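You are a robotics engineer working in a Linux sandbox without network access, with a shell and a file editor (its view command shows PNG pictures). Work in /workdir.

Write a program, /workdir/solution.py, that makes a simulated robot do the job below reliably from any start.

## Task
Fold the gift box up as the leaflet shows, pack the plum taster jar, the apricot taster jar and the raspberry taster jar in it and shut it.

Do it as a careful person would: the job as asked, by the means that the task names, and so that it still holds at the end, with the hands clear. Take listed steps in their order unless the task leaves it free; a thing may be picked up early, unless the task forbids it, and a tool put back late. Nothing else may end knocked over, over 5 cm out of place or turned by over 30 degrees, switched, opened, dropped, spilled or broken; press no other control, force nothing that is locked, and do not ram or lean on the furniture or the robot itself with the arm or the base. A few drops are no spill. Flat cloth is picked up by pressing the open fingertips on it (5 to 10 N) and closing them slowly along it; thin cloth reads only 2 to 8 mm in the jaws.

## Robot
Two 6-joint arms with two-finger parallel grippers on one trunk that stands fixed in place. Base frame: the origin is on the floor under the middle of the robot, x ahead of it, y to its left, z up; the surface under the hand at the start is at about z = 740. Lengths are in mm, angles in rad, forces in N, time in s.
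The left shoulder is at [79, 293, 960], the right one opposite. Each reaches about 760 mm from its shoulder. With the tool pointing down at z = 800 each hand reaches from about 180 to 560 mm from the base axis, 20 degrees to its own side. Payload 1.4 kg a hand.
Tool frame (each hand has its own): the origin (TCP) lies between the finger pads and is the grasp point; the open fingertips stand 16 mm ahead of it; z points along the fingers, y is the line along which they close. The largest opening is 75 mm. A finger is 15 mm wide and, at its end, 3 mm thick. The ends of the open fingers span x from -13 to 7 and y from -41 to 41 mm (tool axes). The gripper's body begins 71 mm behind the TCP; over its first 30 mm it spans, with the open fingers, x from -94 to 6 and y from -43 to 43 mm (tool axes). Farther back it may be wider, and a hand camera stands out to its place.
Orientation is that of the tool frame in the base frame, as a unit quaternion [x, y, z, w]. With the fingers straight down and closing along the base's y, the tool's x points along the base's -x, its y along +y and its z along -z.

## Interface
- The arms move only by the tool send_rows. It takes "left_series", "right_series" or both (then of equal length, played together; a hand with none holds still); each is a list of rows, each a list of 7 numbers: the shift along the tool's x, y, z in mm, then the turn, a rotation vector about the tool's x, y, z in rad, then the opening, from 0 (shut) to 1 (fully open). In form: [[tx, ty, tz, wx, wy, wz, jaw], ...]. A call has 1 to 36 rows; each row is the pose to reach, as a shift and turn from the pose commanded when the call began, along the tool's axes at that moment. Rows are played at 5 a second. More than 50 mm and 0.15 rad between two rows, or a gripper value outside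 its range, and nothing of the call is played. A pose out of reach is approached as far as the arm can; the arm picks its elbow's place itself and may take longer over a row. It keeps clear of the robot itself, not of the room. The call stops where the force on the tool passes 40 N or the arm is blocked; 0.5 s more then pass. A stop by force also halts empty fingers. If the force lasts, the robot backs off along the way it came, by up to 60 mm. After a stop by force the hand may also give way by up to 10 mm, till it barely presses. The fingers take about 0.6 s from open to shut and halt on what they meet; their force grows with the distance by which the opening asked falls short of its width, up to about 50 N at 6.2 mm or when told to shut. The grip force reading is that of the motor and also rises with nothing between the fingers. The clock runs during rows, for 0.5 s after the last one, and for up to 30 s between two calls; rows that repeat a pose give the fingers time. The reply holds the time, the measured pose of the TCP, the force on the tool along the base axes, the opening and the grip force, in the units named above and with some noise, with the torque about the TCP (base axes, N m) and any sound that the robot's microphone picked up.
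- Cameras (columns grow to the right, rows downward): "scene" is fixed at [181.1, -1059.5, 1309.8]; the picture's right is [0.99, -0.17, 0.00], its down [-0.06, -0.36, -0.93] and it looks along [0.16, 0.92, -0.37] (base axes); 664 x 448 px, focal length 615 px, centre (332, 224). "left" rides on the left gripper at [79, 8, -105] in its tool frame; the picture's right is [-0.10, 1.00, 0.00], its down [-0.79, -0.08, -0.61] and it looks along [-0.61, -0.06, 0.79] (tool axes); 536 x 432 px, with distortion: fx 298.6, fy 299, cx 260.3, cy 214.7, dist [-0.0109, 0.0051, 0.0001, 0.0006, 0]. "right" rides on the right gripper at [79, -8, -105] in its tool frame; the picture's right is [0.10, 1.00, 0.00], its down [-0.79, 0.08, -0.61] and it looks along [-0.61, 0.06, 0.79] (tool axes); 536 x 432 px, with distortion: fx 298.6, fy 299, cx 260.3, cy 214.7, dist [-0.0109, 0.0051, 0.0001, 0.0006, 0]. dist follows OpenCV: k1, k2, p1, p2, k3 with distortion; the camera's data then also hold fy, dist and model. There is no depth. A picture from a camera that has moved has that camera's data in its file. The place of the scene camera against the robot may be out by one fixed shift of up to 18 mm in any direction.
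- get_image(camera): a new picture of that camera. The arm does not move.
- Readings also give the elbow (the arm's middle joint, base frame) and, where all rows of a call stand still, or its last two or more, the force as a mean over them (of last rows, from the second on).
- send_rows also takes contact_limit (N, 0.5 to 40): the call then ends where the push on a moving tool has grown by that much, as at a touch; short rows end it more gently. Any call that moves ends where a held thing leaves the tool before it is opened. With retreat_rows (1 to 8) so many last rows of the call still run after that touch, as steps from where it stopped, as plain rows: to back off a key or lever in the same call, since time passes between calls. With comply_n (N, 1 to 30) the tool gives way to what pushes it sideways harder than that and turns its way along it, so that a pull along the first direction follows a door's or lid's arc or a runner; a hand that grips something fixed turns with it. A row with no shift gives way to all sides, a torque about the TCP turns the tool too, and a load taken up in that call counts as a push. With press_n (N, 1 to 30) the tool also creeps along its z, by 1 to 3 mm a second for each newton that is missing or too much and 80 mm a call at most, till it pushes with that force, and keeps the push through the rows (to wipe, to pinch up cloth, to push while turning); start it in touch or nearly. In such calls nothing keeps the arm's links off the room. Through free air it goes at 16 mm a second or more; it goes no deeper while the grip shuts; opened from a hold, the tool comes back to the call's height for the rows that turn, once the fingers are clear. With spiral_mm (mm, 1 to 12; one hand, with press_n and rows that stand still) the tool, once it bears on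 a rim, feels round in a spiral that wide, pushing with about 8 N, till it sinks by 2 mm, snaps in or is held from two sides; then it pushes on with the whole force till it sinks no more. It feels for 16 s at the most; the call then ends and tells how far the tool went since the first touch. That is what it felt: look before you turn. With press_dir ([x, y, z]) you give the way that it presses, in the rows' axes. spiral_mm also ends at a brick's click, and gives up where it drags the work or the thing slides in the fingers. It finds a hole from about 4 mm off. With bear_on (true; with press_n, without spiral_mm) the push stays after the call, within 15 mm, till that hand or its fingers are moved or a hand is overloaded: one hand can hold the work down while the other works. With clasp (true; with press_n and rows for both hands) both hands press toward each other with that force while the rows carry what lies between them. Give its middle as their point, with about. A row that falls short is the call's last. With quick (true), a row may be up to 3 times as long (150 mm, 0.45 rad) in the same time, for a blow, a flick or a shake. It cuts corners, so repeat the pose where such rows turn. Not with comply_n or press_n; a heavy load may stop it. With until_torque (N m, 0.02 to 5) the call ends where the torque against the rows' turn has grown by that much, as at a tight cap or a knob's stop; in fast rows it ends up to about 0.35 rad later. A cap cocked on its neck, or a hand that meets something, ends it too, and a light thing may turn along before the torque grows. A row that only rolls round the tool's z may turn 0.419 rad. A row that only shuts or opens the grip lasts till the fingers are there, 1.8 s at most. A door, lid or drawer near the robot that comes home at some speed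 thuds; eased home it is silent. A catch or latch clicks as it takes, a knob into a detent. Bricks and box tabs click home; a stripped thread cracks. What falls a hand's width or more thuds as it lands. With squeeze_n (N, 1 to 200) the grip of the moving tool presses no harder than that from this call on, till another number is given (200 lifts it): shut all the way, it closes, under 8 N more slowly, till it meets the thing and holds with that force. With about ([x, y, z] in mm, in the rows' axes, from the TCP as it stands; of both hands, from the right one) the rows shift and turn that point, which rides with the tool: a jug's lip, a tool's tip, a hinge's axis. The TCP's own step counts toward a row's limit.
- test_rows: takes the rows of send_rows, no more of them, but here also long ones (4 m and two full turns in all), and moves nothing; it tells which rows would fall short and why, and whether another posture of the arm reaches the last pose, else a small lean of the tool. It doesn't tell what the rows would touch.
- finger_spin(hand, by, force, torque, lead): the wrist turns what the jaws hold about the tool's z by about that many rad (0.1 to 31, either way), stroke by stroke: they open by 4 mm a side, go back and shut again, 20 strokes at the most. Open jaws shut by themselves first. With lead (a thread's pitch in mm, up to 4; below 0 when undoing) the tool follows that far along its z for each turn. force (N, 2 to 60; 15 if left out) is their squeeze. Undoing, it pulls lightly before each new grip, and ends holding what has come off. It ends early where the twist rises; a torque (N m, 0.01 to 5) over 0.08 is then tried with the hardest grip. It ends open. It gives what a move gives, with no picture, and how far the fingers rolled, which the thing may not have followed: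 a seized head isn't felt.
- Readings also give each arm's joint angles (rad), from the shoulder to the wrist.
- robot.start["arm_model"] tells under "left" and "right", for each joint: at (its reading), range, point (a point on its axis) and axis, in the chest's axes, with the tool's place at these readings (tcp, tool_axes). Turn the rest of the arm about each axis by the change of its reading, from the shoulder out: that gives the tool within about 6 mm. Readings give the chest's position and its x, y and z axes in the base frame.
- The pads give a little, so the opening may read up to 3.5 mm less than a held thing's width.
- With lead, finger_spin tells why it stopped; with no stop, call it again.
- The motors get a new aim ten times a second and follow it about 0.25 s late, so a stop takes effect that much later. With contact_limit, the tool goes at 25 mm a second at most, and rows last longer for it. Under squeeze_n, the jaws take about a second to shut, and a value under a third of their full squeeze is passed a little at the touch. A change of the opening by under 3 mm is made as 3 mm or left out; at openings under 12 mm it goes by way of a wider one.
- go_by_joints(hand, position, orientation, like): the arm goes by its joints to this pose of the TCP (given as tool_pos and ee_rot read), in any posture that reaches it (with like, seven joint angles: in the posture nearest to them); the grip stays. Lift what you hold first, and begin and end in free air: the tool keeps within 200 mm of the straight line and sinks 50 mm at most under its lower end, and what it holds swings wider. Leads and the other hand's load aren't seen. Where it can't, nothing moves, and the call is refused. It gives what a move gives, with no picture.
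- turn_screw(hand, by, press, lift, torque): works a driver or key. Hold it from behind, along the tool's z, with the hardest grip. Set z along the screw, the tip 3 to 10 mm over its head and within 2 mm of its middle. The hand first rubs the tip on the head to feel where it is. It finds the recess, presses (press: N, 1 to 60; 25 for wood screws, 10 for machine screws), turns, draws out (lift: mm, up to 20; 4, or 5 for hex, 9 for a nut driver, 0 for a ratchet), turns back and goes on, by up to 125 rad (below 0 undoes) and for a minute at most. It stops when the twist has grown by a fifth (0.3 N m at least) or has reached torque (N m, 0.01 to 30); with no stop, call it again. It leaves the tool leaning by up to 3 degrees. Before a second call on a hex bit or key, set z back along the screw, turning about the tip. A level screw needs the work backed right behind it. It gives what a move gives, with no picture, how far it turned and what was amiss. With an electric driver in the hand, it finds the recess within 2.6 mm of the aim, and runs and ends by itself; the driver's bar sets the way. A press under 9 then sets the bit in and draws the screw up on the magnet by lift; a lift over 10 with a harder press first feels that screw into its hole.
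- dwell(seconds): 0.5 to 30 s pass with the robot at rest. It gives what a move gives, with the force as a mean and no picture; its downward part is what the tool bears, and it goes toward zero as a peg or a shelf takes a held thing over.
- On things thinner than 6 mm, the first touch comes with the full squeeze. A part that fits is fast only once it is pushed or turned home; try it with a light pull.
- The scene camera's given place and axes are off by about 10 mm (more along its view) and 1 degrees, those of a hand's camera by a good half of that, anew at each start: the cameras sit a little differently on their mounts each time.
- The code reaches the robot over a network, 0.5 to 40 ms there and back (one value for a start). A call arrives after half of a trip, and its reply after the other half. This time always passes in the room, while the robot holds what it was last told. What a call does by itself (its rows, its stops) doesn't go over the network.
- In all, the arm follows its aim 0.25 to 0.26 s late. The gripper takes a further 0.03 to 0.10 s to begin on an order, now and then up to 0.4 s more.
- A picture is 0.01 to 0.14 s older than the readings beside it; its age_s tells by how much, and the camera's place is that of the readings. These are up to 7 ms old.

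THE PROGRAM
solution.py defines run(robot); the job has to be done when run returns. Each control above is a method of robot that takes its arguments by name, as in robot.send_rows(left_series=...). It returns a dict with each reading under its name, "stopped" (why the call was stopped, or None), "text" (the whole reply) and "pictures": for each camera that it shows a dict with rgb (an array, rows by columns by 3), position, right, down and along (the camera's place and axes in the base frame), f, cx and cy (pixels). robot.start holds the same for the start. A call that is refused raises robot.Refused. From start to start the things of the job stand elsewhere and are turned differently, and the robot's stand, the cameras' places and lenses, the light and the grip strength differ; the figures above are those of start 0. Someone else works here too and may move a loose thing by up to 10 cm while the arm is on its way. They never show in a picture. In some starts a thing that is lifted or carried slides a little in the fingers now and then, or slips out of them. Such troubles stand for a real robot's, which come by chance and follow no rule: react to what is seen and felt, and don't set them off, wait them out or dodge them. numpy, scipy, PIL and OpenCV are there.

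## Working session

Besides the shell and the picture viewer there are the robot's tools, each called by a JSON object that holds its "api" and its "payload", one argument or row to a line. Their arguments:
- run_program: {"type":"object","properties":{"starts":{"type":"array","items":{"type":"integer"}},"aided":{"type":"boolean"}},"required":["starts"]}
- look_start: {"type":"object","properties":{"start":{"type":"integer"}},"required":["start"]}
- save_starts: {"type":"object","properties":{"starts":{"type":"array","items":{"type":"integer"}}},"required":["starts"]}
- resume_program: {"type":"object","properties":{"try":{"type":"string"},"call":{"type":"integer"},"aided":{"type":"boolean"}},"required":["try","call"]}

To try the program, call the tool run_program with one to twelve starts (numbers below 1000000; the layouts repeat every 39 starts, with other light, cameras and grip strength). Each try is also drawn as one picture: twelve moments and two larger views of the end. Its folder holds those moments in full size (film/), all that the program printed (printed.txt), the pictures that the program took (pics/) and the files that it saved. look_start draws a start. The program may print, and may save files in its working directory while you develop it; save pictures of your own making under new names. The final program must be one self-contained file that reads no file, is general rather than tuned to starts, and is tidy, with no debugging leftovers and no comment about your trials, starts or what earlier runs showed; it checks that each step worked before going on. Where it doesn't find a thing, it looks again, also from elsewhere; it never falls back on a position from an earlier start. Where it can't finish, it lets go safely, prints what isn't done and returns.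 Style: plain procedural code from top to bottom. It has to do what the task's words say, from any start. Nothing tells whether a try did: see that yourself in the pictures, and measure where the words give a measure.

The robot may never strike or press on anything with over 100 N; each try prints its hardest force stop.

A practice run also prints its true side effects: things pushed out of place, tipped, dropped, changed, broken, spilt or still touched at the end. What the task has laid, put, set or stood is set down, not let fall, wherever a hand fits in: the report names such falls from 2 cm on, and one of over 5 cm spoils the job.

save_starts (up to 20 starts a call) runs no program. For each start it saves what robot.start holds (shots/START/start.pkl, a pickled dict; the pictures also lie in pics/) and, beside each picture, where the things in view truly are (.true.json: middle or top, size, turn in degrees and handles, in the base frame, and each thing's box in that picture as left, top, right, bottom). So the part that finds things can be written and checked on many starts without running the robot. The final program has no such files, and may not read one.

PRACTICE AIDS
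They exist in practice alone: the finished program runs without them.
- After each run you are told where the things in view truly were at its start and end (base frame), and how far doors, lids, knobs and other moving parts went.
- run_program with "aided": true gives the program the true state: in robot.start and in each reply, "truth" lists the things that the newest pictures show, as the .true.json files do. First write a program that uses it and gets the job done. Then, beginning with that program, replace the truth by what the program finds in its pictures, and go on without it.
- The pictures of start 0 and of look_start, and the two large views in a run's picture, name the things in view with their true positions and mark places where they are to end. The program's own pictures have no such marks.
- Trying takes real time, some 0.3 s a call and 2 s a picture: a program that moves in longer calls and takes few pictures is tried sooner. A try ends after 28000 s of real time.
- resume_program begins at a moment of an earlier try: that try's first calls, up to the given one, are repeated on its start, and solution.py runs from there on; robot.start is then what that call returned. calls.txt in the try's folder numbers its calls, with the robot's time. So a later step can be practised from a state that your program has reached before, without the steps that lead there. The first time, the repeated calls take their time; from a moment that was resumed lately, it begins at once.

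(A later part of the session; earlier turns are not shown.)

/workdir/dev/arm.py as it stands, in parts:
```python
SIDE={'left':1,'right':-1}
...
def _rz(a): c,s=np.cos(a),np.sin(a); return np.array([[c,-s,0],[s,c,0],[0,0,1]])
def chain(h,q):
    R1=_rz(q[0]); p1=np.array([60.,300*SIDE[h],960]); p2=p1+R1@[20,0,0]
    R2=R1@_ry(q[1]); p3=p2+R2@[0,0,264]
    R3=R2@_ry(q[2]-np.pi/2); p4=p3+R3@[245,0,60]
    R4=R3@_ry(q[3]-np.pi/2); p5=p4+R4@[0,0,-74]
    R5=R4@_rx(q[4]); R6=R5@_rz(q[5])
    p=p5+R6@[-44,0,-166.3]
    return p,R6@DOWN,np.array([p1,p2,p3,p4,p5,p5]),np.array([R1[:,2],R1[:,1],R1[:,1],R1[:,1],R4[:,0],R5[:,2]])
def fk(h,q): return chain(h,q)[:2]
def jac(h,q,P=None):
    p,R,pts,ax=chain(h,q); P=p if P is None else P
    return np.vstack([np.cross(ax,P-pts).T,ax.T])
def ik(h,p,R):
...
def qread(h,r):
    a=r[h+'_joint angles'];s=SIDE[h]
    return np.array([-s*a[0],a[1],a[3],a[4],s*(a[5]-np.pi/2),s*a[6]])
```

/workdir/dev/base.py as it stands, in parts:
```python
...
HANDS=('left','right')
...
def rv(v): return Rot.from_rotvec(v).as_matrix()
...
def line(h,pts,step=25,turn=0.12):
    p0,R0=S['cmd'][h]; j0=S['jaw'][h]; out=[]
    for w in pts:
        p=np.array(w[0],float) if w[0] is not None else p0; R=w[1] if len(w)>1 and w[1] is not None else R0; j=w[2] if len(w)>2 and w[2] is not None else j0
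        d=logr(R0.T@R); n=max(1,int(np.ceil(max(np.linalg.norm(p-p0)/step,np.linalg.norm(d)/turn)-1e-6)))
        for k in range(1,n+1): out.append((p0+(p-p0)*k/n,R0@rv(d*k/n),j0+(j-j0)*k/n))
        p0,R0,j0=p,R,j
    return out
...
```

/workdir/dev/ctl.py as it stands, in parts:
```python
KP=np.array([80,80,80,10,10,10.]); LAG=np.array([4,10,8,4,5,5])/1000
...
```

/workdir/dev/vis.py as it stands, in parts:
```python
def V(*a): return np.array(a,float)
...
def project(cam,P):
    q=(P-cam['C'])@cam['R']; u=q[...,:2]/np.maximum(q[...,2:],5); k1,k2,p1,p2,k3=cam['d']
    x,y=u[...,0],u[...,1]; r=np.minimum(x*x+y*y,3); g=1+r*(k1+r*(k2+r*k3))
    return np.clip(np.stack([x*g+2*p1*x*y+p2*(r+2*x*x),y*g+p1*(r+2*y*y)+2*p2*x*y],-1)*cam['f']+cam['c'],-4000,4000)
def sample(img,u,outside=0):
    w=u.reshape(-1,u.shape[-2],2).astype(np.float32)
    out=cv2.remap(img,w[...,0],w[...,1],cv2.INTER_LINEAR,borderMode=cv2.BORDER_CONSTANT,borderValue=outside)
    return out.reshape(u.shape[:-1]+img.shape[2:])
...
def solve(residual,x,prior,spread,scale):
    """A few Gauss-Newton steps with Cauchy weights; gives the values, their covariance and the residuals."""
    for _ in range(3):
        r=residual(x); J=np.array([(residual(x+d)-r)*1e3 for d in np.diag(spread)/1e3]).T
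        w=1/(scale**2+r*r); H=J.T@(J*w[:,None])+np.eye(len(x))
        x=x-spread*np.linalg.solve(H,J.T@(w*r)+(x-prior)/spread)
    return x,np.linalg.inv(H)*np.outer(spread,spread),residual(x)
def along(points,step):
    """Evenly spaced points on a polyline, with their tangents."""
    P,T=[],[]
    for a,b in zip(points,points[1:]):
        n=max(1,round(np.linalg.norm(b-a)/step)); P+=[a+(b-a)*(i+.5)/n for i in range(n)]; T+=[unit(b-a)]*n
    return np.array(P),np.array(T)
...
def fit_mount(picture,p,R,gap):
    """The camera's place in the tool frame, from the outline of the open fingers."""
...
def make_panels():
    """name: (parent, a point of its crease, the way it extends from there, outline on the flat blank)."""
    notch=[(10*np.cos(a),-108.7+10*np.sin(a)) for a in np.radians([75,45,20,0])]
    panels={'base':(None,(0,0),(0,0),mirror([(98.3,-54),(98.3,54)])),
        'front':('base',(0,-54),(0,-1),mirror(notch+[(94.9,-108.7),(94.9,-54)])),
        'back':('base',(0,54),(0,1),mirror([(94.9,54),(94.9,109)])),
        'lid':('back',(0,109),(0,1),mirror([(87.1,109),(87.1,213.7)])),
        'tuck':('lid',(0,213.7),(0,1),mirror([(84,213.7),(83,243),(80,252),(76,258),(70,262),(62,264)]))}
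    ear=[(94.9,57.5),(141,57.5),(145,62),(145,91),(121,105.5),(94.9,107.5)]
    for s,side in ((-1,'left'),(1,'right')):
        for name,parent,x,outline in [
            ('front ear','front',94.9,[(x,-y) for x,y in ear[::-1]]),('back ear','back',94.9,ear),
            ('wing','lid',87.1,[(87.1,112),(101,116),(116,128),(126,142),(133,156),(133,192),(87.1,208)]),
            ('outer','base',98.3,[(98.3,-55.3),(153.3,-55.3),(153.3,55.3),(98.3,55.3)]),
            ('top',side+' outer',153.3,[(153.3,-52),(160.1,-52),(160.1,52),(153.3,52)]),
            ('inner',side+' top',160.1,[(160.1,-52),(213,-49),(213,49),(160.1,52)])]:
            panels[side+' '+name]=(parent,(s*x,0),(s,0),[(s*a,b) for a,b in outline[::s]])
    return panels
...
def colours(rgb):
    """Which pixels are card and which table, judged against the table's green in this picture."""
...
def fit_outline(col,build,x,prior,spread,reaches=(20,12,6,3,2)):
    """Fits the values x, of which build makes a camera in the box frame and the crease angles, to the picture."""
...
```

View /workdir/t.png

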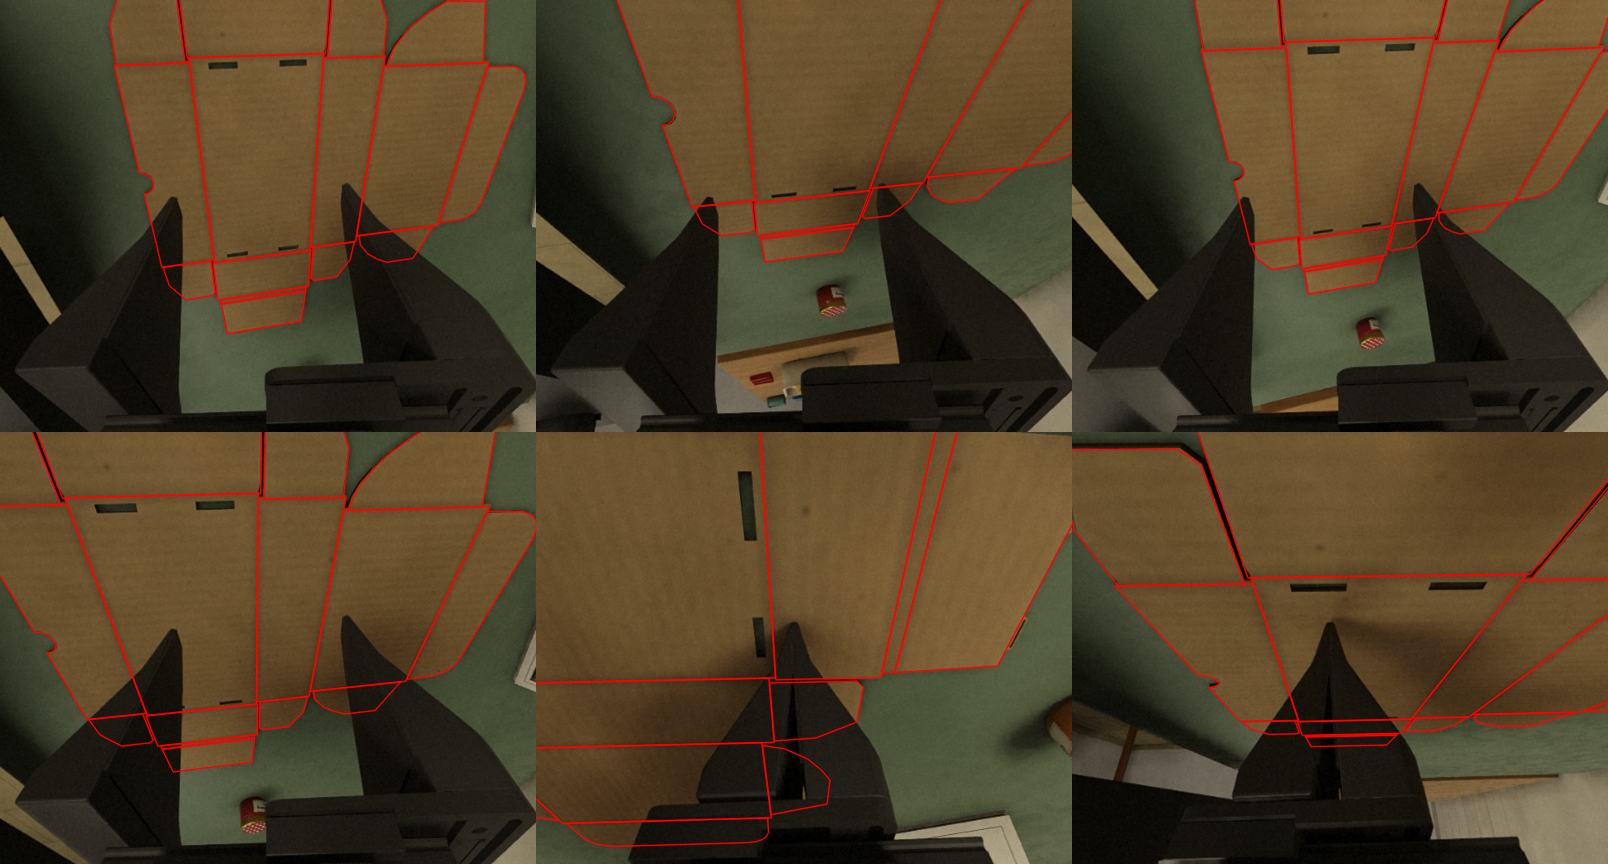

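```bash
cd /workdir; cat > dev/a3.py <<'EOF'
for f in ['base','arm','ctl','vis']: exec(open(f'/workdir/dev/{f}.py').read())
out,res=pickle.load(open('/workdir/dev/ident_fit.pkl','rb'))
def grav(h,q):
    p,R,pts,ax=chain(h,q)
    coms=[(pts[1]+pts[2])/2,(pts[2]+pts[3])/2,(pts[3]+pts[4])/2,pts[4]+(p+R@[-44,0,0]-pts[4])*.15,p+R@[-35,0,-105]]
    m=[1.47,.98,.46,.35,.75]; t=np.zeros(6)
    for k,(c,mm) in enumerate(zip(coms,m)):
        for j in range(k+2): t[j]+=np.cross(c-pts[j],[0,0,-9.81*mm])@ax[j]/1000
    return t
np.set_printoptions(precision=1,suppress=True,linewidth=220)
for h,tag,pos,R,x,cov,n,N,r,cmd,des in out:
    q=ik(h,pos,R); J=jac(h,q); dq=np.linalg.solve(J,x)
    Ji=np.linalg.inv(J); sd=np.sqrt(np.diag(Ji@cov@Ji.T))
    ext=-jac(h,q,des['P'])[:3].T@des['F']/1000
    print(h[0],tag[:4],'dq',dq*1000,'sd',np.round(sd*1000).astype(int),'g',np.round(grav(h,q)*10).astype(int),'e',np.round(ext*10).astype(int))
EOF
python3 dev/a3.py
```

```text
l rest dq [-29.2  -2.2  20.7  -7.6  37.1  63.5] sd [11 16 17 15  7 14] g [ 0 46 49 -1  0  0] e [0 0 0 0 0 0]
l free dq [ 0.3 12.  -2.1 13.4 39.8 34.3] sd [2 4 8 6 2 3] g [ 0 98 50  0 -2  0] e [0 0 0 0 0 0]
l free dq [ -4.1  21.1 -20.2  32.5  41.4  28.3] sd [ 3  4 13 16  4  6] g [ 0 85 50  5  0  0] e [0 0 0 0 0 0]
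l free dq [-0.3 12.2 -0.8 12.4 35.2 30.2] sd [3 3 6 6 3 4] g [ 0 76 51  3 -1  0] e [0 0 0 0 0 0]
l free dq [ -6.4  13.1 -10.1  18.7  41.4  36.2] sd [2 3 5 4 2 3] g [  0 104  50   2  -1   0] e [0 0 0 0 0 0]
l free dq [ -7.3  30.2 -37.7  42.9  29.3  27.4] sd [2 3 6 8 3 3] g [  0 101  49   3   3   0] e [0 0 0 0 0 0]
l free dq [  3.4  20.7 -17.3  29.2  34.2  27.5] sd [ 3  2  8 13  4  5] g [ 0 71 48  7  0  0] e [0 0 0 0 0 0]
l free dq [ -2.2  25.4 -28.7  33.8  23.6  25.1] sd [3 3 8 8 4 4] g [  0 101  52   3   1   0] e [0 0 0 0 0 0]
l free dq [-8.6 12.  -2.3  7.6 43.  39.7] sd [2 2 4 4 2 2] g [ 0 67 51  5  1  0] e [0 0 0 0 0 0]
l free dq [ -4.7  24.3 -26.9  35.7  26.5  23.3] sd [ 4  4 10 10  6  6] g [ 0 98 53  3  2  0] e [0 0 0 0 0 0]
l free dq [ -4.3  15.1 -17.7  21.3  41.8  39.7] sd [ 1  6 11  7  2  2] g [  0 119  51   0   0   0] e [0 0 0 0 0 0]
l free dq [  3.8  19.8 -13.2  21.9  23.5  31.1] sd [2 2 5 5 2 3] g [ 0 82 46  1 -1  0] e [0 0 0 0 0 0]
l free dq [ -1.8  23.3 -17.3  27.2  26.2  27.6] sd [2 1 3 3 2 2] g [ 0 72 49  4  1  0] e [0 0 0 0 0 0]
l free dq [-6.5 13.9 -4.9 12.8 37.4 35.2] sd [3 2 5 5 4 3] g [ 0 84 52  6 -1  0] e [0 0 0 0 0 0]
l free dq [ -4.4  18.7 -16.9  21.3  28.3  35.5] sd [2 3 6 5 3 3] g [ 0 94 47 -2  0  0] e [0 0 0 0 0 0]
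l free dq [ -1.7  32.4 -45.6  44.6  43.5  37.6] sd [ 4 15 28 21  5  8] g [  0 123  51   1  -2   0] e [0 0 0 0 0 0]
l free dq [ -3.3  23.2 -20.6  32.3  29.9  28.1] sd [2 3 6 4 2 3] g [ 0 94 52  1  1  0] e [0 0 0 0 0 0]
l abov dq [ -1.4  29.9 -43.2  42.6  26.9  29.4] sd [4 4 9 9 8 8] g [  0 107  44  -1   0   0] e [0 0 0 0 0 0]
l touc dq [ -2.   30.1 -45.9  46.2  24.5  27.7] sd [4 4 8 9 8 7] g [  0 107  43  -1   0   0] e [  0 -11  -5   1  -1   0]
l load dq [ -0.9  27.1 -46.8  48.9  23.3  29.3] sd [4 4 8 9 7 7] g [  0 107  43  -1   0   0] e [  0 -45 -21   5  -3   0]
l load dq [ -0.9  23.1 -46.7  49.9  20.8  27.2] sd [4 4 8 9 8 7] g [  0 108  42  -1   0   0] e [  0 -91 -42   9  -5   0]
l load dq [ -4.2  23.5 -46.6  53.7  19.6  28.3] sd [4 4 8 9 8 7] g [  0 108  43  -1   0   0] e [-10 -81 -25  20 -10   0]
l load dq [  2.6  24.6 -57.   48.4  26.5  30.7] sd [4 4 8 9 8 7] g [  0 107  42  -1   0   0] e [  10 -100  -59   -2   -1    0]
l load dq [ -3.6  24.6 -57.   51.5  17.9  29.1] sd [4 4 8 9 8 7] g [  0 108  42  -1   0   0] e [-17 -96 -51   3 -14   2]
l load dq [  5.8  25.2 -50.4  56.7  27.4  25.7] sd [4 4 8 9 8 7] g [  0 108  42  -1   0   0] e [ 17 -86 -33  15   3  -2]
l abov dq [ -0.4  17.  -20.5  29.5  43.8  30.1] sd [1 1 4 6 3 3] g [ 0 84 40  4  1  0] e [0 0 0 0 0 0]
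l touc dq [ -1.5  13.1 -19.1  28.4  44.3  33.4] sd [1 1 4 6 3 3] g [ 0 85 39  4  1  0] e [  0 -11  -7  -1  -1   0]
l load dq [ -0.9  11.  -21.3  29.8  40.9  30.2] sd [1 1 4 6 3 3] g [ 0 85 39  3  1  0] e [  0 -43 -26  -5  -3   0]
l load dq [ -0.4   2.8 -28.6  25.6  39.6  30.1] sd [1 1 4 6 3 3] g [ 0 85 38  3  1  0] e [  0 -87 -52 -10  -7   0]
l load dq [ -7.2   8.1 -21.7  30.5  36.6  33.1] sd [1 1 4 6 3 3] g [ 0 85 39  3  1  0] e [-12 -78 -34   1 -13   2]
l load dq [  2.9  -2.6 -27.   16.2  46.3  31.2] sd [1 1 4 6 3 3] g [ 0 85 38  3  1  0] e [ 12 -96 -69 -20  -1  -3]
l load dq [ -5.4  -1.8 -30.5  21.9  35.9  29.9] sd [1 1 4 6 3 3] g [ 0 85 38  3  1  0] e [-14 -93 -65 -18 -14  -1]
l load dq [  2.2   4.1 -23.5  33.5  45.5  31. ] sd [1 1 4 6 3 3] g [ 0 85 38  3  1  0] e [ 14 -80 -39  -2   1   0]
r rest dq [ 15.3  63.3 -29.9  40.7   9.4 -12.1] sd [ 7 12 13 12  5  8] g [ 0 45 49 -1  0  0] e [0 0 0 0 0 0]
r free dq [-39.4  63.7 -77.2 125.7  -1.7  52.7] sd [ 3  7 17 18  3  7] g [ 0 82 49  3 -1  0] e [0 0 0 0 0 0]
r free dq [ -26.6   72.5 -104.   136.7   -3.6   32.8] sd [ 5 10 20 18  9  8] g [  0 112  54   6   0   0] e [0 0 0 0 0 0]
r free dq [-55.1  51.8 -39.5  90.   25.   63.5] sd [ 4  4 11 15  4  5] g [ 0 70 50  6  1  0] e [0 0 0 0 0 0]
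r free dq [-42.7  53.8 -40.9  78.8  11.1  51.5] sd [2 2 4 4 2 2] g [ 0 70 49  5  1  0] e [0 0 0 0 0 0]
r free dq [-26.3  64.6 -65.1 101.5   8.1  35.4] sd [2 2 4 4 3 3] g [ 0 69 50  6 -2  0] e [0 0 0 0 0 0]
r free dq [ -23.8   88.6 -128.3  145.7    6.6   30.2] sd [ 4  9 17 13  7  5] g [  0 114  56   5  -1   0] e [0 0 0 0 0 0]
r free dq [-45.9  53.8 -60.7  88.8  16.8  55.4] sd [ 3  8 15 13  4  8] g [  0 103  49   2   2   0] e [0 0 0 0 0 0]
r free dq [-32.5  69.3 -85.1 118.8  18.   38.8] sd [ 4  5 10 10  6  7] g [ 0 98 52  5  0  0] e [0 0 0 0 0 0]
r free dq [ -16.2   84.1 -127.3  140.1    8.2   24. ] sd [2 4 9 9 3 2] g [  0 108  50   1  -2   0] e [0 0 0 0 0 0]
r free dq [-30.1  75.4 -97.5 129.   10.9  37.4] sd [ 4  5 11  9  7  7] g [  0 104  53   4  -1   0] e [0 0 0 0 0 0]
r free dq [-26.9  71.8 -96.9 123.9  -6.   27.3] sd [ 3 11 23 19  5  8] g [  0 114  52   3   1   0] e [0 0 0 0 0 0]
r free dq [ -10.3   83.1 -122.2  136.7    6.3   24.1] sd [ 2  5 13 12  4  4] g [  0 111  51   1  -3   0] e [0 0 0 0 0 0]
r free dq [ -17.1   71.2 -100.9  138.4   -1.3   27.2] sd [5 5 7 6 7 9] g [ 0 95 49  2 -3  0] e [0 0 0 0 0 0]
r free dq [-20.4  75.6 -84.5 117.1  14.3  35.8] sd [5 4 5 9 7 7] g [ 0 73 49  6 -2  0] e [0 0 0 0 0 0]
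r free dq [-59.4  52.7 -40.1  87.4  31.2  62.7] sd [ 4  4  7 13  4  5] g [ 0 67 45  8  1  0] e [0 0 0 0 0 0]
r free dq [-19.4  76.8 -76.8 106.7   7.   36.3] sd [3 2 4 4 3 3] g [ 0 63 47  2 -3  0] e [0 0 0 0 0 0]
r abov dq [ -32.1   75.5 -119.   139.6    8.1   37.5] sd [3 3 6 7 5 6] g [  0 107  44  -1   0   0] e [0 0 0 0 0 0]
r touc dq [ -32.3   74.5 -121.7  146.6    7.8   38.5] sd [3 2 6 8 4 5] g [  0 107  43  -1   0   0] e [  0 -11  -5   1   1   0]
r load dq [ -35.4   69.1 -120.1  148.2   10.8   39.4] sd [3 2 6 7 4 5] g [  0 108  43  -1   0   0] e [  0 -45 -21   5   2   0]
r load dq [ -32.6   61.7 -120.3  151.4    7.6   38.6] sd [3 2 6 7 4 5] g [  0 108  42  -1   0   0] e [  0 -91 -42   9   5   0]
r load dq [ -27.6   63.6 -119.5  154.1   14.8   37.2] sd [3 2 6 7 4 5] g [  0 108  42  -1   0   0] e [ 10 -81 -25  20  10   0]
r load dq [ -38.9   61.2 -125.1  143.9    2.    39.3] sd [3 2 6 7 4 5] g [  0 107  42  -1   0   0] e [ -10 -100  -59   -2    0    0]
r load dq [ -37.4   63.6 -120.   156.5    4.    42. ] sd [3 2 6 7 4 5] g [  0 108  42  -1   0   0] e [-17 -86 -33  15  -3   2]
r load dq [ -30.6   60.5 -121.4  143.1   12.9   39.2] sd [3 2 6 7 4 5] g [  0 108  42  -1   0   0] e [ 17 -96 -51   3  13  -2]
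r abov dq [-42.3  55.  -77.7 132.4   4.1  51.2] sd [1 1 6 8 3 4] g [ 0 84 40  4 -1  0] e [0 0 0 0 0 0]
r touc dq [-40.6  50.9 -79.  135.2   2.3  49.9] sd [1 1 6 8 3 4] g [ 0 85 39  3 -1  0] e [  0 -11  -7  -1   1   0]
r load dq [-42.3  47.1 -81.1 137.8   2.2  51.1] sd [1 1 6 8 3 4] g [ 0 85 39  3 -1  0] e [  0 -43 -26  -5   3   0]
r load dq [-43.8  34.7 -87.1 133.9   0.2  54.1] sd [1 1 6 8 3 4] g [ 0 85 38  3 -1  0] e [  0 -87 -52 -10   7   1]
r load dq [-38.6  41.4 -82.5 135.6   8.9  48.1] sd [1 1 6 8 3 4] g [ 0 85 39  3 -1  0] e [ 12 -78 -35   1  13  -2]
r load dq [-51.5  29.3 -85.1 130.4 -13.1  57.5] sd [1 1 5 8 3 4] g [ 0 85 38  3 -1  0] e [-12 -96 -69 -20   0   3]
r load dq [-48.8  38.1 -81.7 141.6  -3.   55.6] sd [1 1 6 8 3 4] g [ 0 85 39  3 -1  0] e [-14 -80 -39  -2  -1   0]
r load dq [-41.8  29.  -83.  119.9  -2.4  49.8] sd [1 2 6 8 3 4] g [ 0 85 38  3 -1  0] e [ 14 -93 -65 -17  14   1]
```

```bash
cd /workdir; cat > dev/a4.py <<'EOF'
for f in ['base','arm','ctl','vis']: exec(open(f'/workdir/dev/{f}.py').read())
out,res=pickle.load(open('/workdir/dev/ident_fit.pkl','rb'))
D=pickle.load(open('/workdir/runs/024_start10/ident.pkl','rb'))
# rectified mosaics (mirror folded), each picture weighted by resolution
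sc=4; X,Y=np.meshgrid(np.arange(0,225,1/sc),np.arange(272,-116,-1/sc))
acc=np.zeros(X.shape+(3,)); W_=np.zeros(X.shape)
for (h,tag,p,r,cmd,des),(cam,fit) in zip(D,res):
    if tag!='free': continue
    col=colours(p['rgb']); ok=(p['rgb'].max(2)>50).astype(np.float32); 
    dark=cv2.morphologyEx((p['rgb'].max(2)<=50).astype(np.uint8),cv2.MORPH_OPEN,np.ones((9,9),np.uint8)); ok=1-cv2.dilate(dark,np.ones((9,9),np.uint8)).astype(np.float32)
    for s in (1,-1):
        P=np.stack([s*X,Y,X*0+3],-1); u=project(cam,P); d=P-cam['C']; dist=np.linalg.norm(d,axis=-1)
        w=sample(ok,u,0)*(200/dist)**4*(np.abs(d[...,2])/dist)**6*((d@cam['R'][:,2])>30)
        acc+=sample(p['rgb'].astype(np.float32),u,0)*w[...,None]; W_+=w
im=np.clip(acc/np.maximum(W_,1e-9)[...,None]*1.8,0,255).astype(np.uint8)[...,::-1].copy()
for x in range(0,225,10): cv2.line(im,(x*sc,0),(x*sc,6 if x%50 else 14),(255,255,255),1)
for n,o in OUTLINES.items():
    for P in along(o,1.5)[0]:
        cv2.circle(im,(int(round(P[0]*sc)),int(round((272-P[1])*sc))),0,(0,0,255),-1)
cv2.imwrite('/workdir/t.png',np.hstack([im[:776],im[776:]]))
EOF
python3 dev/a4.py
```

```text
(no output)
```

View /workdir/t.png

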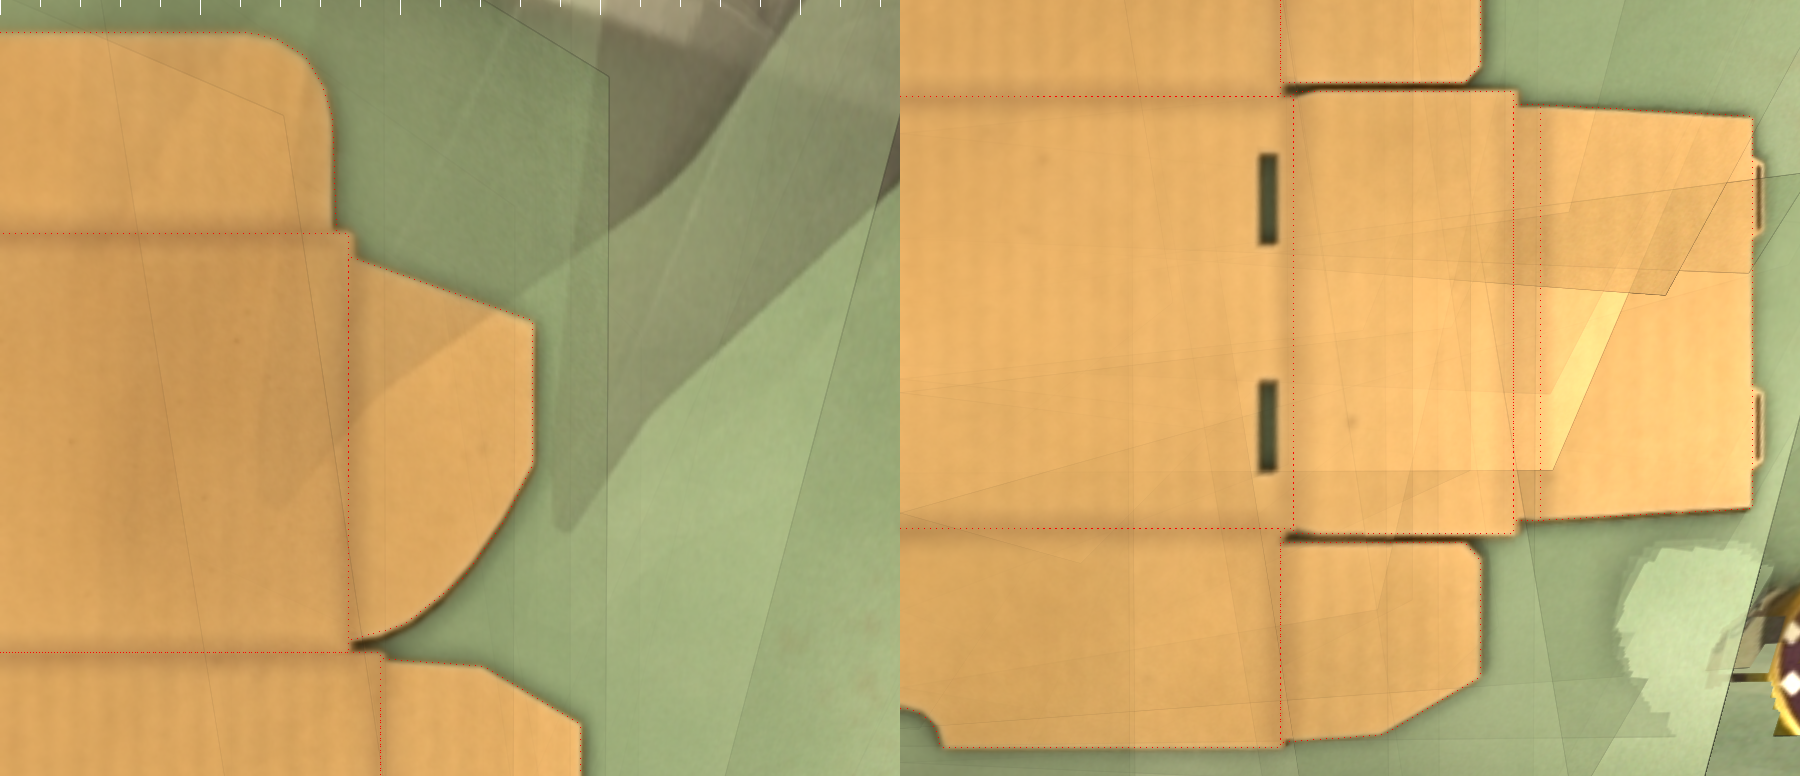

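```bash
cd /workdir; python3 - <<'EOF'
s=open('dev/vis.py').read()
s=s.replace("(141,57.5),(145,62),(145,91),(121,105.5),(94.9,107.5)","(141.5,57.5),(145.3,61.3),(145.3,91.3),(121,105.5),(94.9,107.5)")
s=s.replace("[(87.1,112),(101,116),(116,128),(126,142),(133,156),(133,192),(87.1,208)]","[(87.1,112),(95,113.3),(102,116.5),(110,122.3),(117,129.5),(126,142),(133.5,155.5),(133.5,191.8),(87.1,208)]")
s=s.replace("[(84,213.7),(83,243),(80,252),(76,258),(70,262),(62,264)]","[(83.8,213.7),(83.2,243),(81.3,250),(76.5,257.5),(70,262),(62,264)]")
s=s.replace("(213,-49),(213,49)","(213.2,-48.8),(213.2,48.8)")
open('dev/vis.py','w').write(s)
EOF
python3 dev/a2.py >/dev/null; cat > dev/a5.py <<'EOF'
for f in ['base','arm','ctl','vis']: exec(open(f'/workdir/dev/{f}.py').read())
out,res=pickle.load(open('/workdir/dev/ident_fit.pkl','rb'))
def grav(h,q):
    p,R,pts,ax=chain(h,q)
    coms=[(pts[1]+pts[2])/2,(pts[2]+pts[3])/2,(pts[3]+pts[4])/2,pts[4]+(p+R@[-44,0,0]-pts[4])*.15,p+R@[-35,0,-105]]
    m=[1.47,.98,.46,.35,.75]; t=np.zeros(6)
    for k,(c,mm) in enumerate(zip(coms,m)):
        for j in range(k+2): t[j]+=np.cross(c-pts[j],[0,0,-9.81*mm])@ax[j]/1000
    return t
def sk(v): return V((0,-v[2],v[1]),(v[2],0,-v[0]),(-v[1],v[0],0))
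def blocks(h,pos,R,r,cmd,des):
    q=ik(h,pos,R); J=jac(h,q); I=np.eye(3); Z=np.zeros((3,3))
    qc=ik(h,*cmd[h]); ext=-jac(h,q,des['P'])[:3].T@des['F']/1000; g=grav(h,q); tau=g+ext
    sh=V(60,300*SIDE[h],960)
    return dict(off=(J,.03),basep=(np.vstack([I,Z]),10),baser=(np.vstack([-sk(pos-sh),I]),.02),toolp=(np.vstack([R,Z]),3),
      toolr=(np.vstack([R,Z])*0+np.vstack([-sk(R@[-79,0,105])*0,I])@R,.03),
      comp=(J*tau,.003),compg=(J*g,.003),compe=(J*ext,.003),back=(J*np.tanh(tau/.3),.005),gain=(J*(q-V(0,.6,1.6,1,0,0)),.02),lag=(J*(qc-q-(-ext/KP)),.5),
      s1=(J*np.sin(q),.02),c1=(J*np.cos(q),.02))
np.set_printoptions(precision=2,suppress=True,linewidth=220)
for use in ['off','off toolr toolp','off baser basep','off toolr toolp baser basep','off toolr toolp baser basep comp','off toolr toolp baser basep comp back','off toolr toolp comp back gain','off toolr toolp baser basep comp back gain','off toolr toolp baser basep compg compe back gain s1 c1 lag']:
  print('==',use)
  for h in HANDS:
    A=[];y=[];Wt=[]
    for hh,tag,pos,R,x,cov,n,N,r,cmd,des in out:
        if hh!=h: continue
        b=blocks(h,pos,R,r,cmd,des); A.append(np.hstack([b[k][0]*b[k][1] for k in use.split()])); y.append(x)
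        Wt.append(np.linalg.inv(np.linalg.cholesky(cov+np.diag([.3**2]*3+[.001**2]*3))))
    AA=np.vstack([w@a for w,a in zip(Wt,A)]); yy=np.concatenate([w@v for w,v in zip(Wt,y)])
    th=np.linalg.solve(AA.T@AA+np.eye(AA.shape[1]),AA.T@yy); e=np.array([v-a@th for a,v in zip(A,y)])
    print(h,'chi',np.sqrt(np.mean((yy-AA@th)**2)).round(2),'prior',round(th@th),'rms',np.sqrt((e[:,:3]**2).mean(0)),np.degrees(np.sqrt((e[:,3:]**2).mean(0))))
    if 'back' in use:
      i=0
      for k in use.split():
        m=b[k][0].shape[1]; print('    ',k,th[i:i+m]*b[k][1]*(1 if k[-1]=='p' and k!='comp' or k=='lag' else 1000)); i+=m
EOF
python3 dev/a5.py
```

```text
== off
left chi 6.97 prior 3 rms [2.92 2.52 3.35] [0.44 0.68 0.33]
right chi 9.85 prior 27 rms [4.35 5.41 5.69] [0.58 0.76 0.26]
== off toolr toolp
left chi 6.29 prior 4 rms [2.96 2.16 3.19] [0.41 0.5  0.21]
right chi 9.37 prior 28 rms [4.4  4.48 5.78] [0.49 0.78 0.29]
== off baser basep
left chi 6.26 prior 5 rms [2.7  1.72 3.04] [0.42 0.68 0.3 ]
right chi 7.09 prior 18 rms [3.38 1.76 3.78] [0.51 0.77 0.25]
== off toolr toolp baser basep
left chi 5.64 prior 6 rms [2.39 1.7  2.98] [0.43 0.52 0.25]
right chi 6.3 prior 24 rms [3.1  2.19 3.57] [0.58 0.64 0.33]
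== off toolr toolp baser basep comp
left chi 1.83 prior 18 rms [1.01 1.03 1.3 ] [0.25 0.19 0.21]
right chi 2.25 prior 28 rms [1.28 1.46 1.81] [0.38 0.21 0.25]
== off toolr toolp baser basep comp back
left chi 1.34 prior 9 rms [0.77 0.87 0.91] [0.22 0.15 0.2 ]
     off [ -5.59 -20.74   1.72  22.93  22.34  21.92]
     toolr [ -7.49  11.87 -17.52]
     toolp [ 1.21 -1.    0.03]
     baser [ 2.59 -5.84 -2.49]
     basep [ 6.45 -0.15 -4.96]
     comp [0.18 0.78 0.56 4.38 1.27 0.17]
     back [4.73 5.47 1.97 0.84 3.24 2.61]
right chi 1.91 prior 32 rms [1.13 1.28 1.57] [0.36 0.18 0.24]
     off [ -2.85 -19.63  14.22  81.92  24.79   3.56]
     toolr [ 7.45  7.92 -1.89]
     toolp [ 1.28 -0.38  0.12]
     baser [-12.32 -15.42  -1.27]
     basep [22.68 -0.32 -3.83]
     comp [-4.39  1.43  0.32  7.61 -2.85 -0.21]
     back [11.84  4.52  1.04 -0.29  3.53  0.37]
== off toolr toolp comp back gain
left chi 1.7 prior 8 rms [1.08 1.1  1.15] [0.27 0.29 0.18]
     off [ -4.48   6.91 -25.06  20.7   25.92  16.97]
     toolr [ -7.26   9.67 -11.54]
     toolp [ 1.16 -1.23 -0.41]
     comp [1.38 0.69 0.94 3.42 0.66 0.49]
     back [ 4.41  5.07  1.93  0.92 -0.01  3.36]
     gain [ -9.1  -10.91   1.1   -1.35  -1.35  -1.58]
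right chi 4.24 prior 54 rms [2.05 3.12 2.81] [0.68 0.53 0.48]
     off [-21.65  57.7  -82.93  96.13  14.7   18.34]
     toolr [  9.73   5.58 -22.48]
     toolp [ 1.02  0.94 -5.42]
     comp [-2.23  1.92 -1.06  4.19 -8.34  0.81]
     back [12.47  4.74  2.86  1.42 -3.27  3.78]
     gain [-26.56 -43.64  -2.87 -14.07   9.62   2.43]
== off toolr toolp baser basep comp back gain
left chi 1.25 prior 9 rms [0.8  0.84 0.8 ] [0.21 0.15 0.13]
     off [ -7.21 -18.18   1.15  22.34  21.99  21.74]
     toolr [ -7.31  11.93 -17.67]
     toolp [ 0.89 -0.93  0.26]
     baser [ 0.98 -7.58 -3.2 ]
     basep [ 6.26  0.69 -5.06]
     comp [0.22 0.76 0.56 4.49 2.7  0.26]
     back [4.68 5.59 1.92 0.87 1.73 1.5 ]
     gain [-2.27 -0.86 -0.58 -0.17 -4.29 -2.9 ]
right chi 1.84 prior 31 rms [1.07 1.23 1.43] [0.34 0.2  0.23]
     off [ -1.17 -20.58  21.61  78.72  25.34   2.7 ]
     toolr [ 6.13  8.37 -1.36]
     toolp [ 0.69 -0.3  -0.17]
     baser [-12.07 -17.44  -0.52]
     basep [23.43 -0.61 -4.24]
     comp [-4.44  1.31  0.22  7.65 -0.99 -0.08]
     back [11.82  4.54  1.41 -0.19  1.99 -0.08]
     gain [-1.72 -2.25 -2.75  4.04 -3.87 -1.9 ]
== off toolr toolp baser basep compg compe back gain s1 c1 lag
left chi 1.0 prior 15 rms [0.75 0.8  0.65] [0.2  0.16 0.12]
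     off [-3.58 -9.17 -0.19 24.65 29.02 23.16]
     toolr [ -6.77  11.53 -18.76]
     toolp [ 0.38 -1.   -0.35]
     baser [-1.33 -9.6  -1.59]
     basep [ 5.54  1.14 -7.05]
     compg [ 0.    1.49 -1.47  2.86 -0.06 -0.25]
     compe [0.8  0.8  0.9  5.04 3.18 0.54]
     back [5.65 5.63 1.74 1.43 2.08 1.65]
     gain [-1.76 -5.61 -3.78 -2.15  1.88 -9.19]
     s1 [ 1.64 -6.38  5.76  3.36 -8.12  8.77]
     c1 [ -4.41 -11.12  -3.71   0.66  -6.26  -3.62]
     lag [-0.5  -0.07 -0.06 -0.13 -0.01 -0.04]
right chi 1.49 prior 36 rms [0.95 1.15 1.06] [0.29 0.17 0.19]
     off [11.28 12.47 20.72 79.85 29.6   1.17]
     toolr [ 5.3   8.77 -0.83]
     toolp [ 0.95 -0.08  0.18]
     baser [-11.97 -12.89   5.01]
     basep [23.82 -1.14 -5.46]
     compg [ 0.   -1.55  1.36  3.42  0.92 -0.59]
     compe [-2.66  1.61 -0.33  6.79 -0.89  0.75]
     back [ 8.45  5.16  2.42 -0.12 -0.15  1.33]
     gain [ 19.55   7.41 -17.27  -1.98   9.87  -4.39]
     s1 [-30.4    0.4   -6.38  -3.3  -16.46   3.35]
     c1 [-15.59 -17.06  -9.07   3.69  -6.46   2.94]
     lag [-0.06 -0.08 -0.05  0.    0.49 -0.11]
```

```bash
cd /workdir; cat > /tmp/c.py <<'EOF'
for f in ['base','arm','ctl','vis']: exec(open(f'/workdir/dev/{f}.py').read())
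tp=json.load(open('/workdir/dev/truepose.json'))
for s in range(39):
    st=pickle.load(open(f'/workdir/shots/{s}/start.pkl','rb'))
    T={t['name']:t for c in ['scene','left','right'] for t in json.load(open(f'/workdir/shots/{s}/pics/000_{c}.true.json'))['things']}
    line=f"{s} {V(*st['chest position'])} bz {T['gift box']['centre'][2]} "
    B0=V(tp[str(s)][0],tp[str(s)][1],740); RB=_rz(tp[str(s)][2])
    for h in HANDS:
        pos=V(*st[h+'_tool_pos']); R=Rot.from_quat(st[h+'_ee_rot']).as_matrix(); p=st['pictures'][h]
        m,q=fit_mount(p,pos,R,st[h+'_opening'])
        def build(x):
            Rt=rv(x[3:6])@R; pt=pos+x[:3]
            return dict(m,C=RB.T@(pt+Rt@m['C']-B0),R=RB.T@Rt@m['R']),{}
        x,cov,n,N=fit_outline(colours(p['rgb']),build,np.zeros(6),np.zeros(6),V(15,15,15,.06,.06,.06),(30,20,12,6,3,2,2))
        line+=f" | fk {np.linalg.norm(fk(h,qread(h,st))[0]-pos):.1f} {x[:3]} {np.degrees(x[3:])} {n}/{N}"
    print(line)
print(st.keys())
EOF
python3 /tmp/c.py
```

```text
0 [  0.    0.1 960.2] bz 741.0  | fk 0.5 [-0.8  3.1 -1.9] [2.6 0.6 0.3] 114/152 | fk 0.6 [-0.9 -3.3 -2.6] [-1.6  0.8 -0.3] 196/223
1 [ -0.    0.  959.8] bz 741.0  | fk 0.6 [ 3.8  5.5 -0.8] [ 0.7 -0.7 -2.7] 124/126 | fk 0.4 [ 0.3  3.  -1.9] [-0.5 -1.3  1.1] 180/208
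2 [ -0.1  -0.1 960.1] bz 741.0  | fk 0.4 [-1.5  0.4 -1. ] [ 0.6  0.9 -2.2] 192/269 | fk 0.4 [-3.1  0.4 -3.5] [ 1.6  0.8 -2. ] 234/311
3 [  0.1  -0.  960. ] bz 741.0  | fk 0.6 [-4.6 -0.9 -4. ] [1.4 0.1 1.1] 129/155 | fk 0.3 [-2.3 -2.9 -3. ] [ 0.1  1.4 -1.4] 232/277
4 [  0.2   0.1 960. ] bz 741.0  | fk 0.1 [ -5.1 -12.2  -0.9] [-2.5 -2.8 -1.2] 217/286 | fk 0.2 [-0.2 -5.  -3.7] [-2.1  0.3  7.6] 238/312
5 [ -0.2   0.1 959.9] bz 741.0  | fk 0.5 [-2.4 -1.4  1.8] [ 2.2 -2.1  2. ] 127/135 | fk 0.4 [ 1.  -1.6 -3.4] [-0.3 -0.1  1. ] 152/159
6 [  0.1  -0.1 960. ] bz 741.0  | fk 0.3 [-2.4  0.2 -2.2] [-0.6  0.3  1.4] 232/288 | fk 0.2 [ 0.7 -5.  -3.8] [-1.3  3.  -2.1] 243/310
7 [ -0.1  -0.2 959.8] bz 741.0  | fk 0.2 [-2.6 -1.6 -2.4] [ 0.7 -2.3  0.3] 190/238 | fk 0.4 [ 0.4 -6.7 -0.8] [-0.8  3.1 -3.5] 219/314
8 [  0.2   0.2 959.9] bz 741.0  | fk 0.5 [-2.3  0.8 -1.7] [-0.2  1.2  1.9] 223/315 | fk 0.3 [  1.8   5.7 -10.7] [0.6 2.7 2. ] 89/186
9 [ -0.    0.2 959.8] bz 741.0  | fk 0.6 [-1.2  2.4 -3.4] [ 0.8  0.5 -0.6] 205/256 | fk 0.4 [-0.8 -0.3 -3.5] [-1.7 -0.6  0.1] 260/311
10 [  0.1  -0.  960.1] bz 741.0  | fk 0.4 [-0.9  2.5 -2.2] [2.  0.8 1.9] 140/186 | fk 0.4 [-1.2 -7.5 -2. ] [-1.4  4.9  0.1] 202/244
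11 [ -0.   -0.1 960.1] bz 741.0  | fk 0.2 [-2.7  3.1 -6.8] [ 3.3 -4.8  5.3] 104/124 | fk 0.3 [-0.3 -2.8 -4.2] [-1.4  0.6  0.3] 181/231
12 [ -0.1  -0.  960.2] bz 741.0  | fk 0.4 [-2.6  4.  -1.2] [-0.1  2.4 -1. ] 181/250 | fk 0.2 [-4.   1.7 -1.2] [ 0.4  0.1 -0.8] 253/311
13 [ -0.   -0.1 960. ] bz 741.0  | fk 0.4 [ 1.1  7.8 -6. ] [ 3.3  1.1 -2.8] 149/230 | fk 0.2 [-2.4  1.3 -1.3] [ 1.7  0.2 -0.7] 193/256
14 [  0.    0.  959.9] bz 741.0  | fk 0.6 [-0.2  2.1  1.4] [ 2.3  0.6 -2.8] 159/197 | fk 0.2 [  5.1 -11.   -6.6] [-4.   1.  -0.9] 162/280
15 [ -0.1  -0.1 960. ] bz 741.0  | fk 0.3 [ 1.1  6.2 -2.3] [2.9 0.8 2.5] 172/213 | fk 0.6 [-1.2 -5.7 -1.2] [0.1 3.7 0.8] 237/287
16 [ -0.1   0.1 959.9] bz 741.0  | fk 0.2 [-2.   3.1 -2.6] [ 4.  -0.1 -2.7] 146/185 | fk 0.3 [-2.  -4.3 -3.2] [ 0.3  3.1 -0.5] 251/313
17 [ -0.1  -0.  959.9] bz 741.0  | fk 0.4 [-2.9  6.4 -2.3] [ 0.4 -0.7  2.3] 63/111 | fk 0.2 [-3.8  3.6 -2.2] [ 2.1 -0.5 -1.8] 207/242
18 [ -0.1   0.  960. ] bz 741.0  | fk 0.2 [-2.9  4.5 -1.5] [ 0.3  2.5 -2.3] 213/325 | fk 0.5 [ 0.2 -3.  -3. ] [-2.1  0.3 -1.2] 227/311
19 [  0.1   0.  959.9] bz 741.0  | fk 0.3 [-1.7  1.3 -3.4] [ 1.2 -3.3  0.8] 250/306 | fk 0.2 [-9.2  8.1 -5.2] [ 2.8  1.3 -3.7] 237/307
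20 [ -0.1   0.2 960. ] bz 742.0  | fk 0.2 [ 0.1  8.2 -4.1] [ 3.   1.1 -0.3] 201/278 | fk 0.1 [-0.3 -1.4 -2.2] [-1.3  0.3 -2.4] 196/231
21 [  0.1  -0.1 959.9] bz 741.0  | fk 0.4 [-6.7  6.4 -5. ] [ 2.9 -5.5  1.9] 83/89 | fk 0.3 [-0.6 -2.8 -2.4] [-1.1  1.9  2.9] 238/279
22 [ -0.   -0.  959.9] bz 741.0  | fk 0.6 [-2.   9.1 -1.6] [-0.9  5.8  4.8] 157/189 | fk 0.3 [-3.   5.4 -1.1] [-0.7 -2.1 -3.4] 158/176
23 [ -0.1   0.1 960.3] bz 741.0  | fk 0.1 [-1.9 -5.  -0.7] [-1.3  2.6 -1.1] 74/111 | fk 0.2 [-0.6 -4.7 -2.5] [-1.1  3.  -1.7] 252/314
24 [ -0.1  -0.  959.9] bz 741.0  | fk 0.4 [-1.3  0.9 -1.4] [0.  0.7 2.5] 229/274 | fk 0.4 [ 0.3 -8.1 -3.5] [-1.   2.8 -0.5] 258/314
25 [  0.  -0. 960.] bz 741.0  | fk 0.5 [0.8 4.3 3.1] [-1.3 -4.4 -7.2] 111/116 | fk 0.2 [ 3.6 -3.4 -3.5] [-2.4 -0.8  1.5] 142/164
26 [ -0.1  -0.1 960.1] bz 741.0  | fk 0.6 [-1.5 -5.9  0.8] [-0.1  2.  -2.6] 38/55 | fk 0.2 [-2.2  4.9 -0.6] [ 1.7 -2.1 -0.3] 270/316
27 [  0.   -0.1 959.8] bz 741.0  | fk 0.5 [-2.   1.4 -2.3] [1.5 0.3 0.3] 168/224 | fk 0.4 [ 0.3 -8.1 -3.7] [-1.5  2.6 -0.8] 253/299
28 [ -0.1   0.1 960. ] bz 741.0  | fk 0.2 [-2.4  0.4 -0.9] [ 0.2 -0.2 -1. ] 224/278 | fk 0.6 [  1.3 -16.    1.3] [-3.6  5.6 -3.4] 242/293
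29 [  0.1  -0.  960. ] bz 741.0  | fk 0.2 [-2.2 -4.2  1. ] [-0.1 -1.2  3. ] 153/200 | fk 0.5 [-1.7  0.4 -2.3] [-0.6 -1.8 -0.4] 163/199
30 [ -0.1  -0.1 960.1] bz 741.0  | fk 0.4 [-3.9 -5.7 -1.2] [-0.7 -3.3  1. ] 244/308 | fk 0.3 [-0.7 -2.2 -2.7] [-0.2  0.8  1.1] 229/294
31 [  0.2  -0.1 960. ] bz 741.0  | fk 0.8 [-0.7 -0.8 -3. ] [-1.8  0.3 -0.9] 166/237 | fk 0.6 [  5.6 -12.6  -4.8] [-4.6  2.6 -2.2] 271/317
32 [ -0.    0.1 960. ] bz 741.0  | fk 0.1 [-1.4 -0.9 -0.1] [ 1.2 -0.9 -3.1] 169/199 | fk 0.3 [  4.4 -10.   -4.7] [-3.5  1.9  1. ] 259/309
33 [ -0.1  -0.  960.1] bz 741.0  | fk 0.3 [-1.  10.9 -3.1] [-0.1  4.1 -4. ] 216/263 | fk 0.5 [-1.7 -0.3 -2.3] [-0.2  0.5  1.4] 242/291
34 [ -0.1   0.1 960.1] bz 741.0  | fk 0.1 [-2.5 -2.9 -3.1] [0.5 1.2 0.5] 208/251 | fk 0.4 [  6.8 -15.2  -9. ] [-5.9  0.7  3.7] 200/253
35 [ -0.   0. 960.] bz 741.0  | fk 0.1 [ 8.2 -2.3 -0.4] [-2.5  2.2  3.9] 77/81 | fk 0.3 [-0.7 -4.3 -1.2] [-0.9  2.6 -0.9] 249/304
36 [  0.    0.  959.9] bz 741.0  | fk 0.3 [-1.8  2.5 -0.9] [-0.8  2.1 -0.1] 188/267 | fk 0.5 [ 0.3 -6.  -2. ] [-3.4  1.2  2.1] 233/321
37 [  0.   -0.  959.9] bz 741.0  | fk 0.3 [-2.1 -2.1  0.9] [-0.4 -2.6 -2.4] 187/214 | fk 0.7 [-2.7  3.3 -3.4] [ 0.8 -0.5 -3. ] 205/239
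38 [  0.2   0.1 960.1] bz 741.0  | fk 0.3 [-0.9  4.9 -1.6] [ 1.5  0.1 -6. ] 224/275 | fk 0.5 [-0.4 -3.3 -0.3] [ 0.2  3.2 -2.8] 214/263
dict_keys(['stopped', 'text', 'time', 'left_tool_pos', 'left_ee_rot', 'left_wrist_force', 'left_moment', 'left_opening', 'left_finger_force', 'left_joint angles', 'left_elbow', 'right_tool_pos', 'right_ee_rot', 'right_wrist_force', 'right_moment', 'right_opening', 'right_finger_force', 'right_joint angles', 'right_elbow', 'chest position', 'chest axes', 'pictures', 'arm_model'])
```

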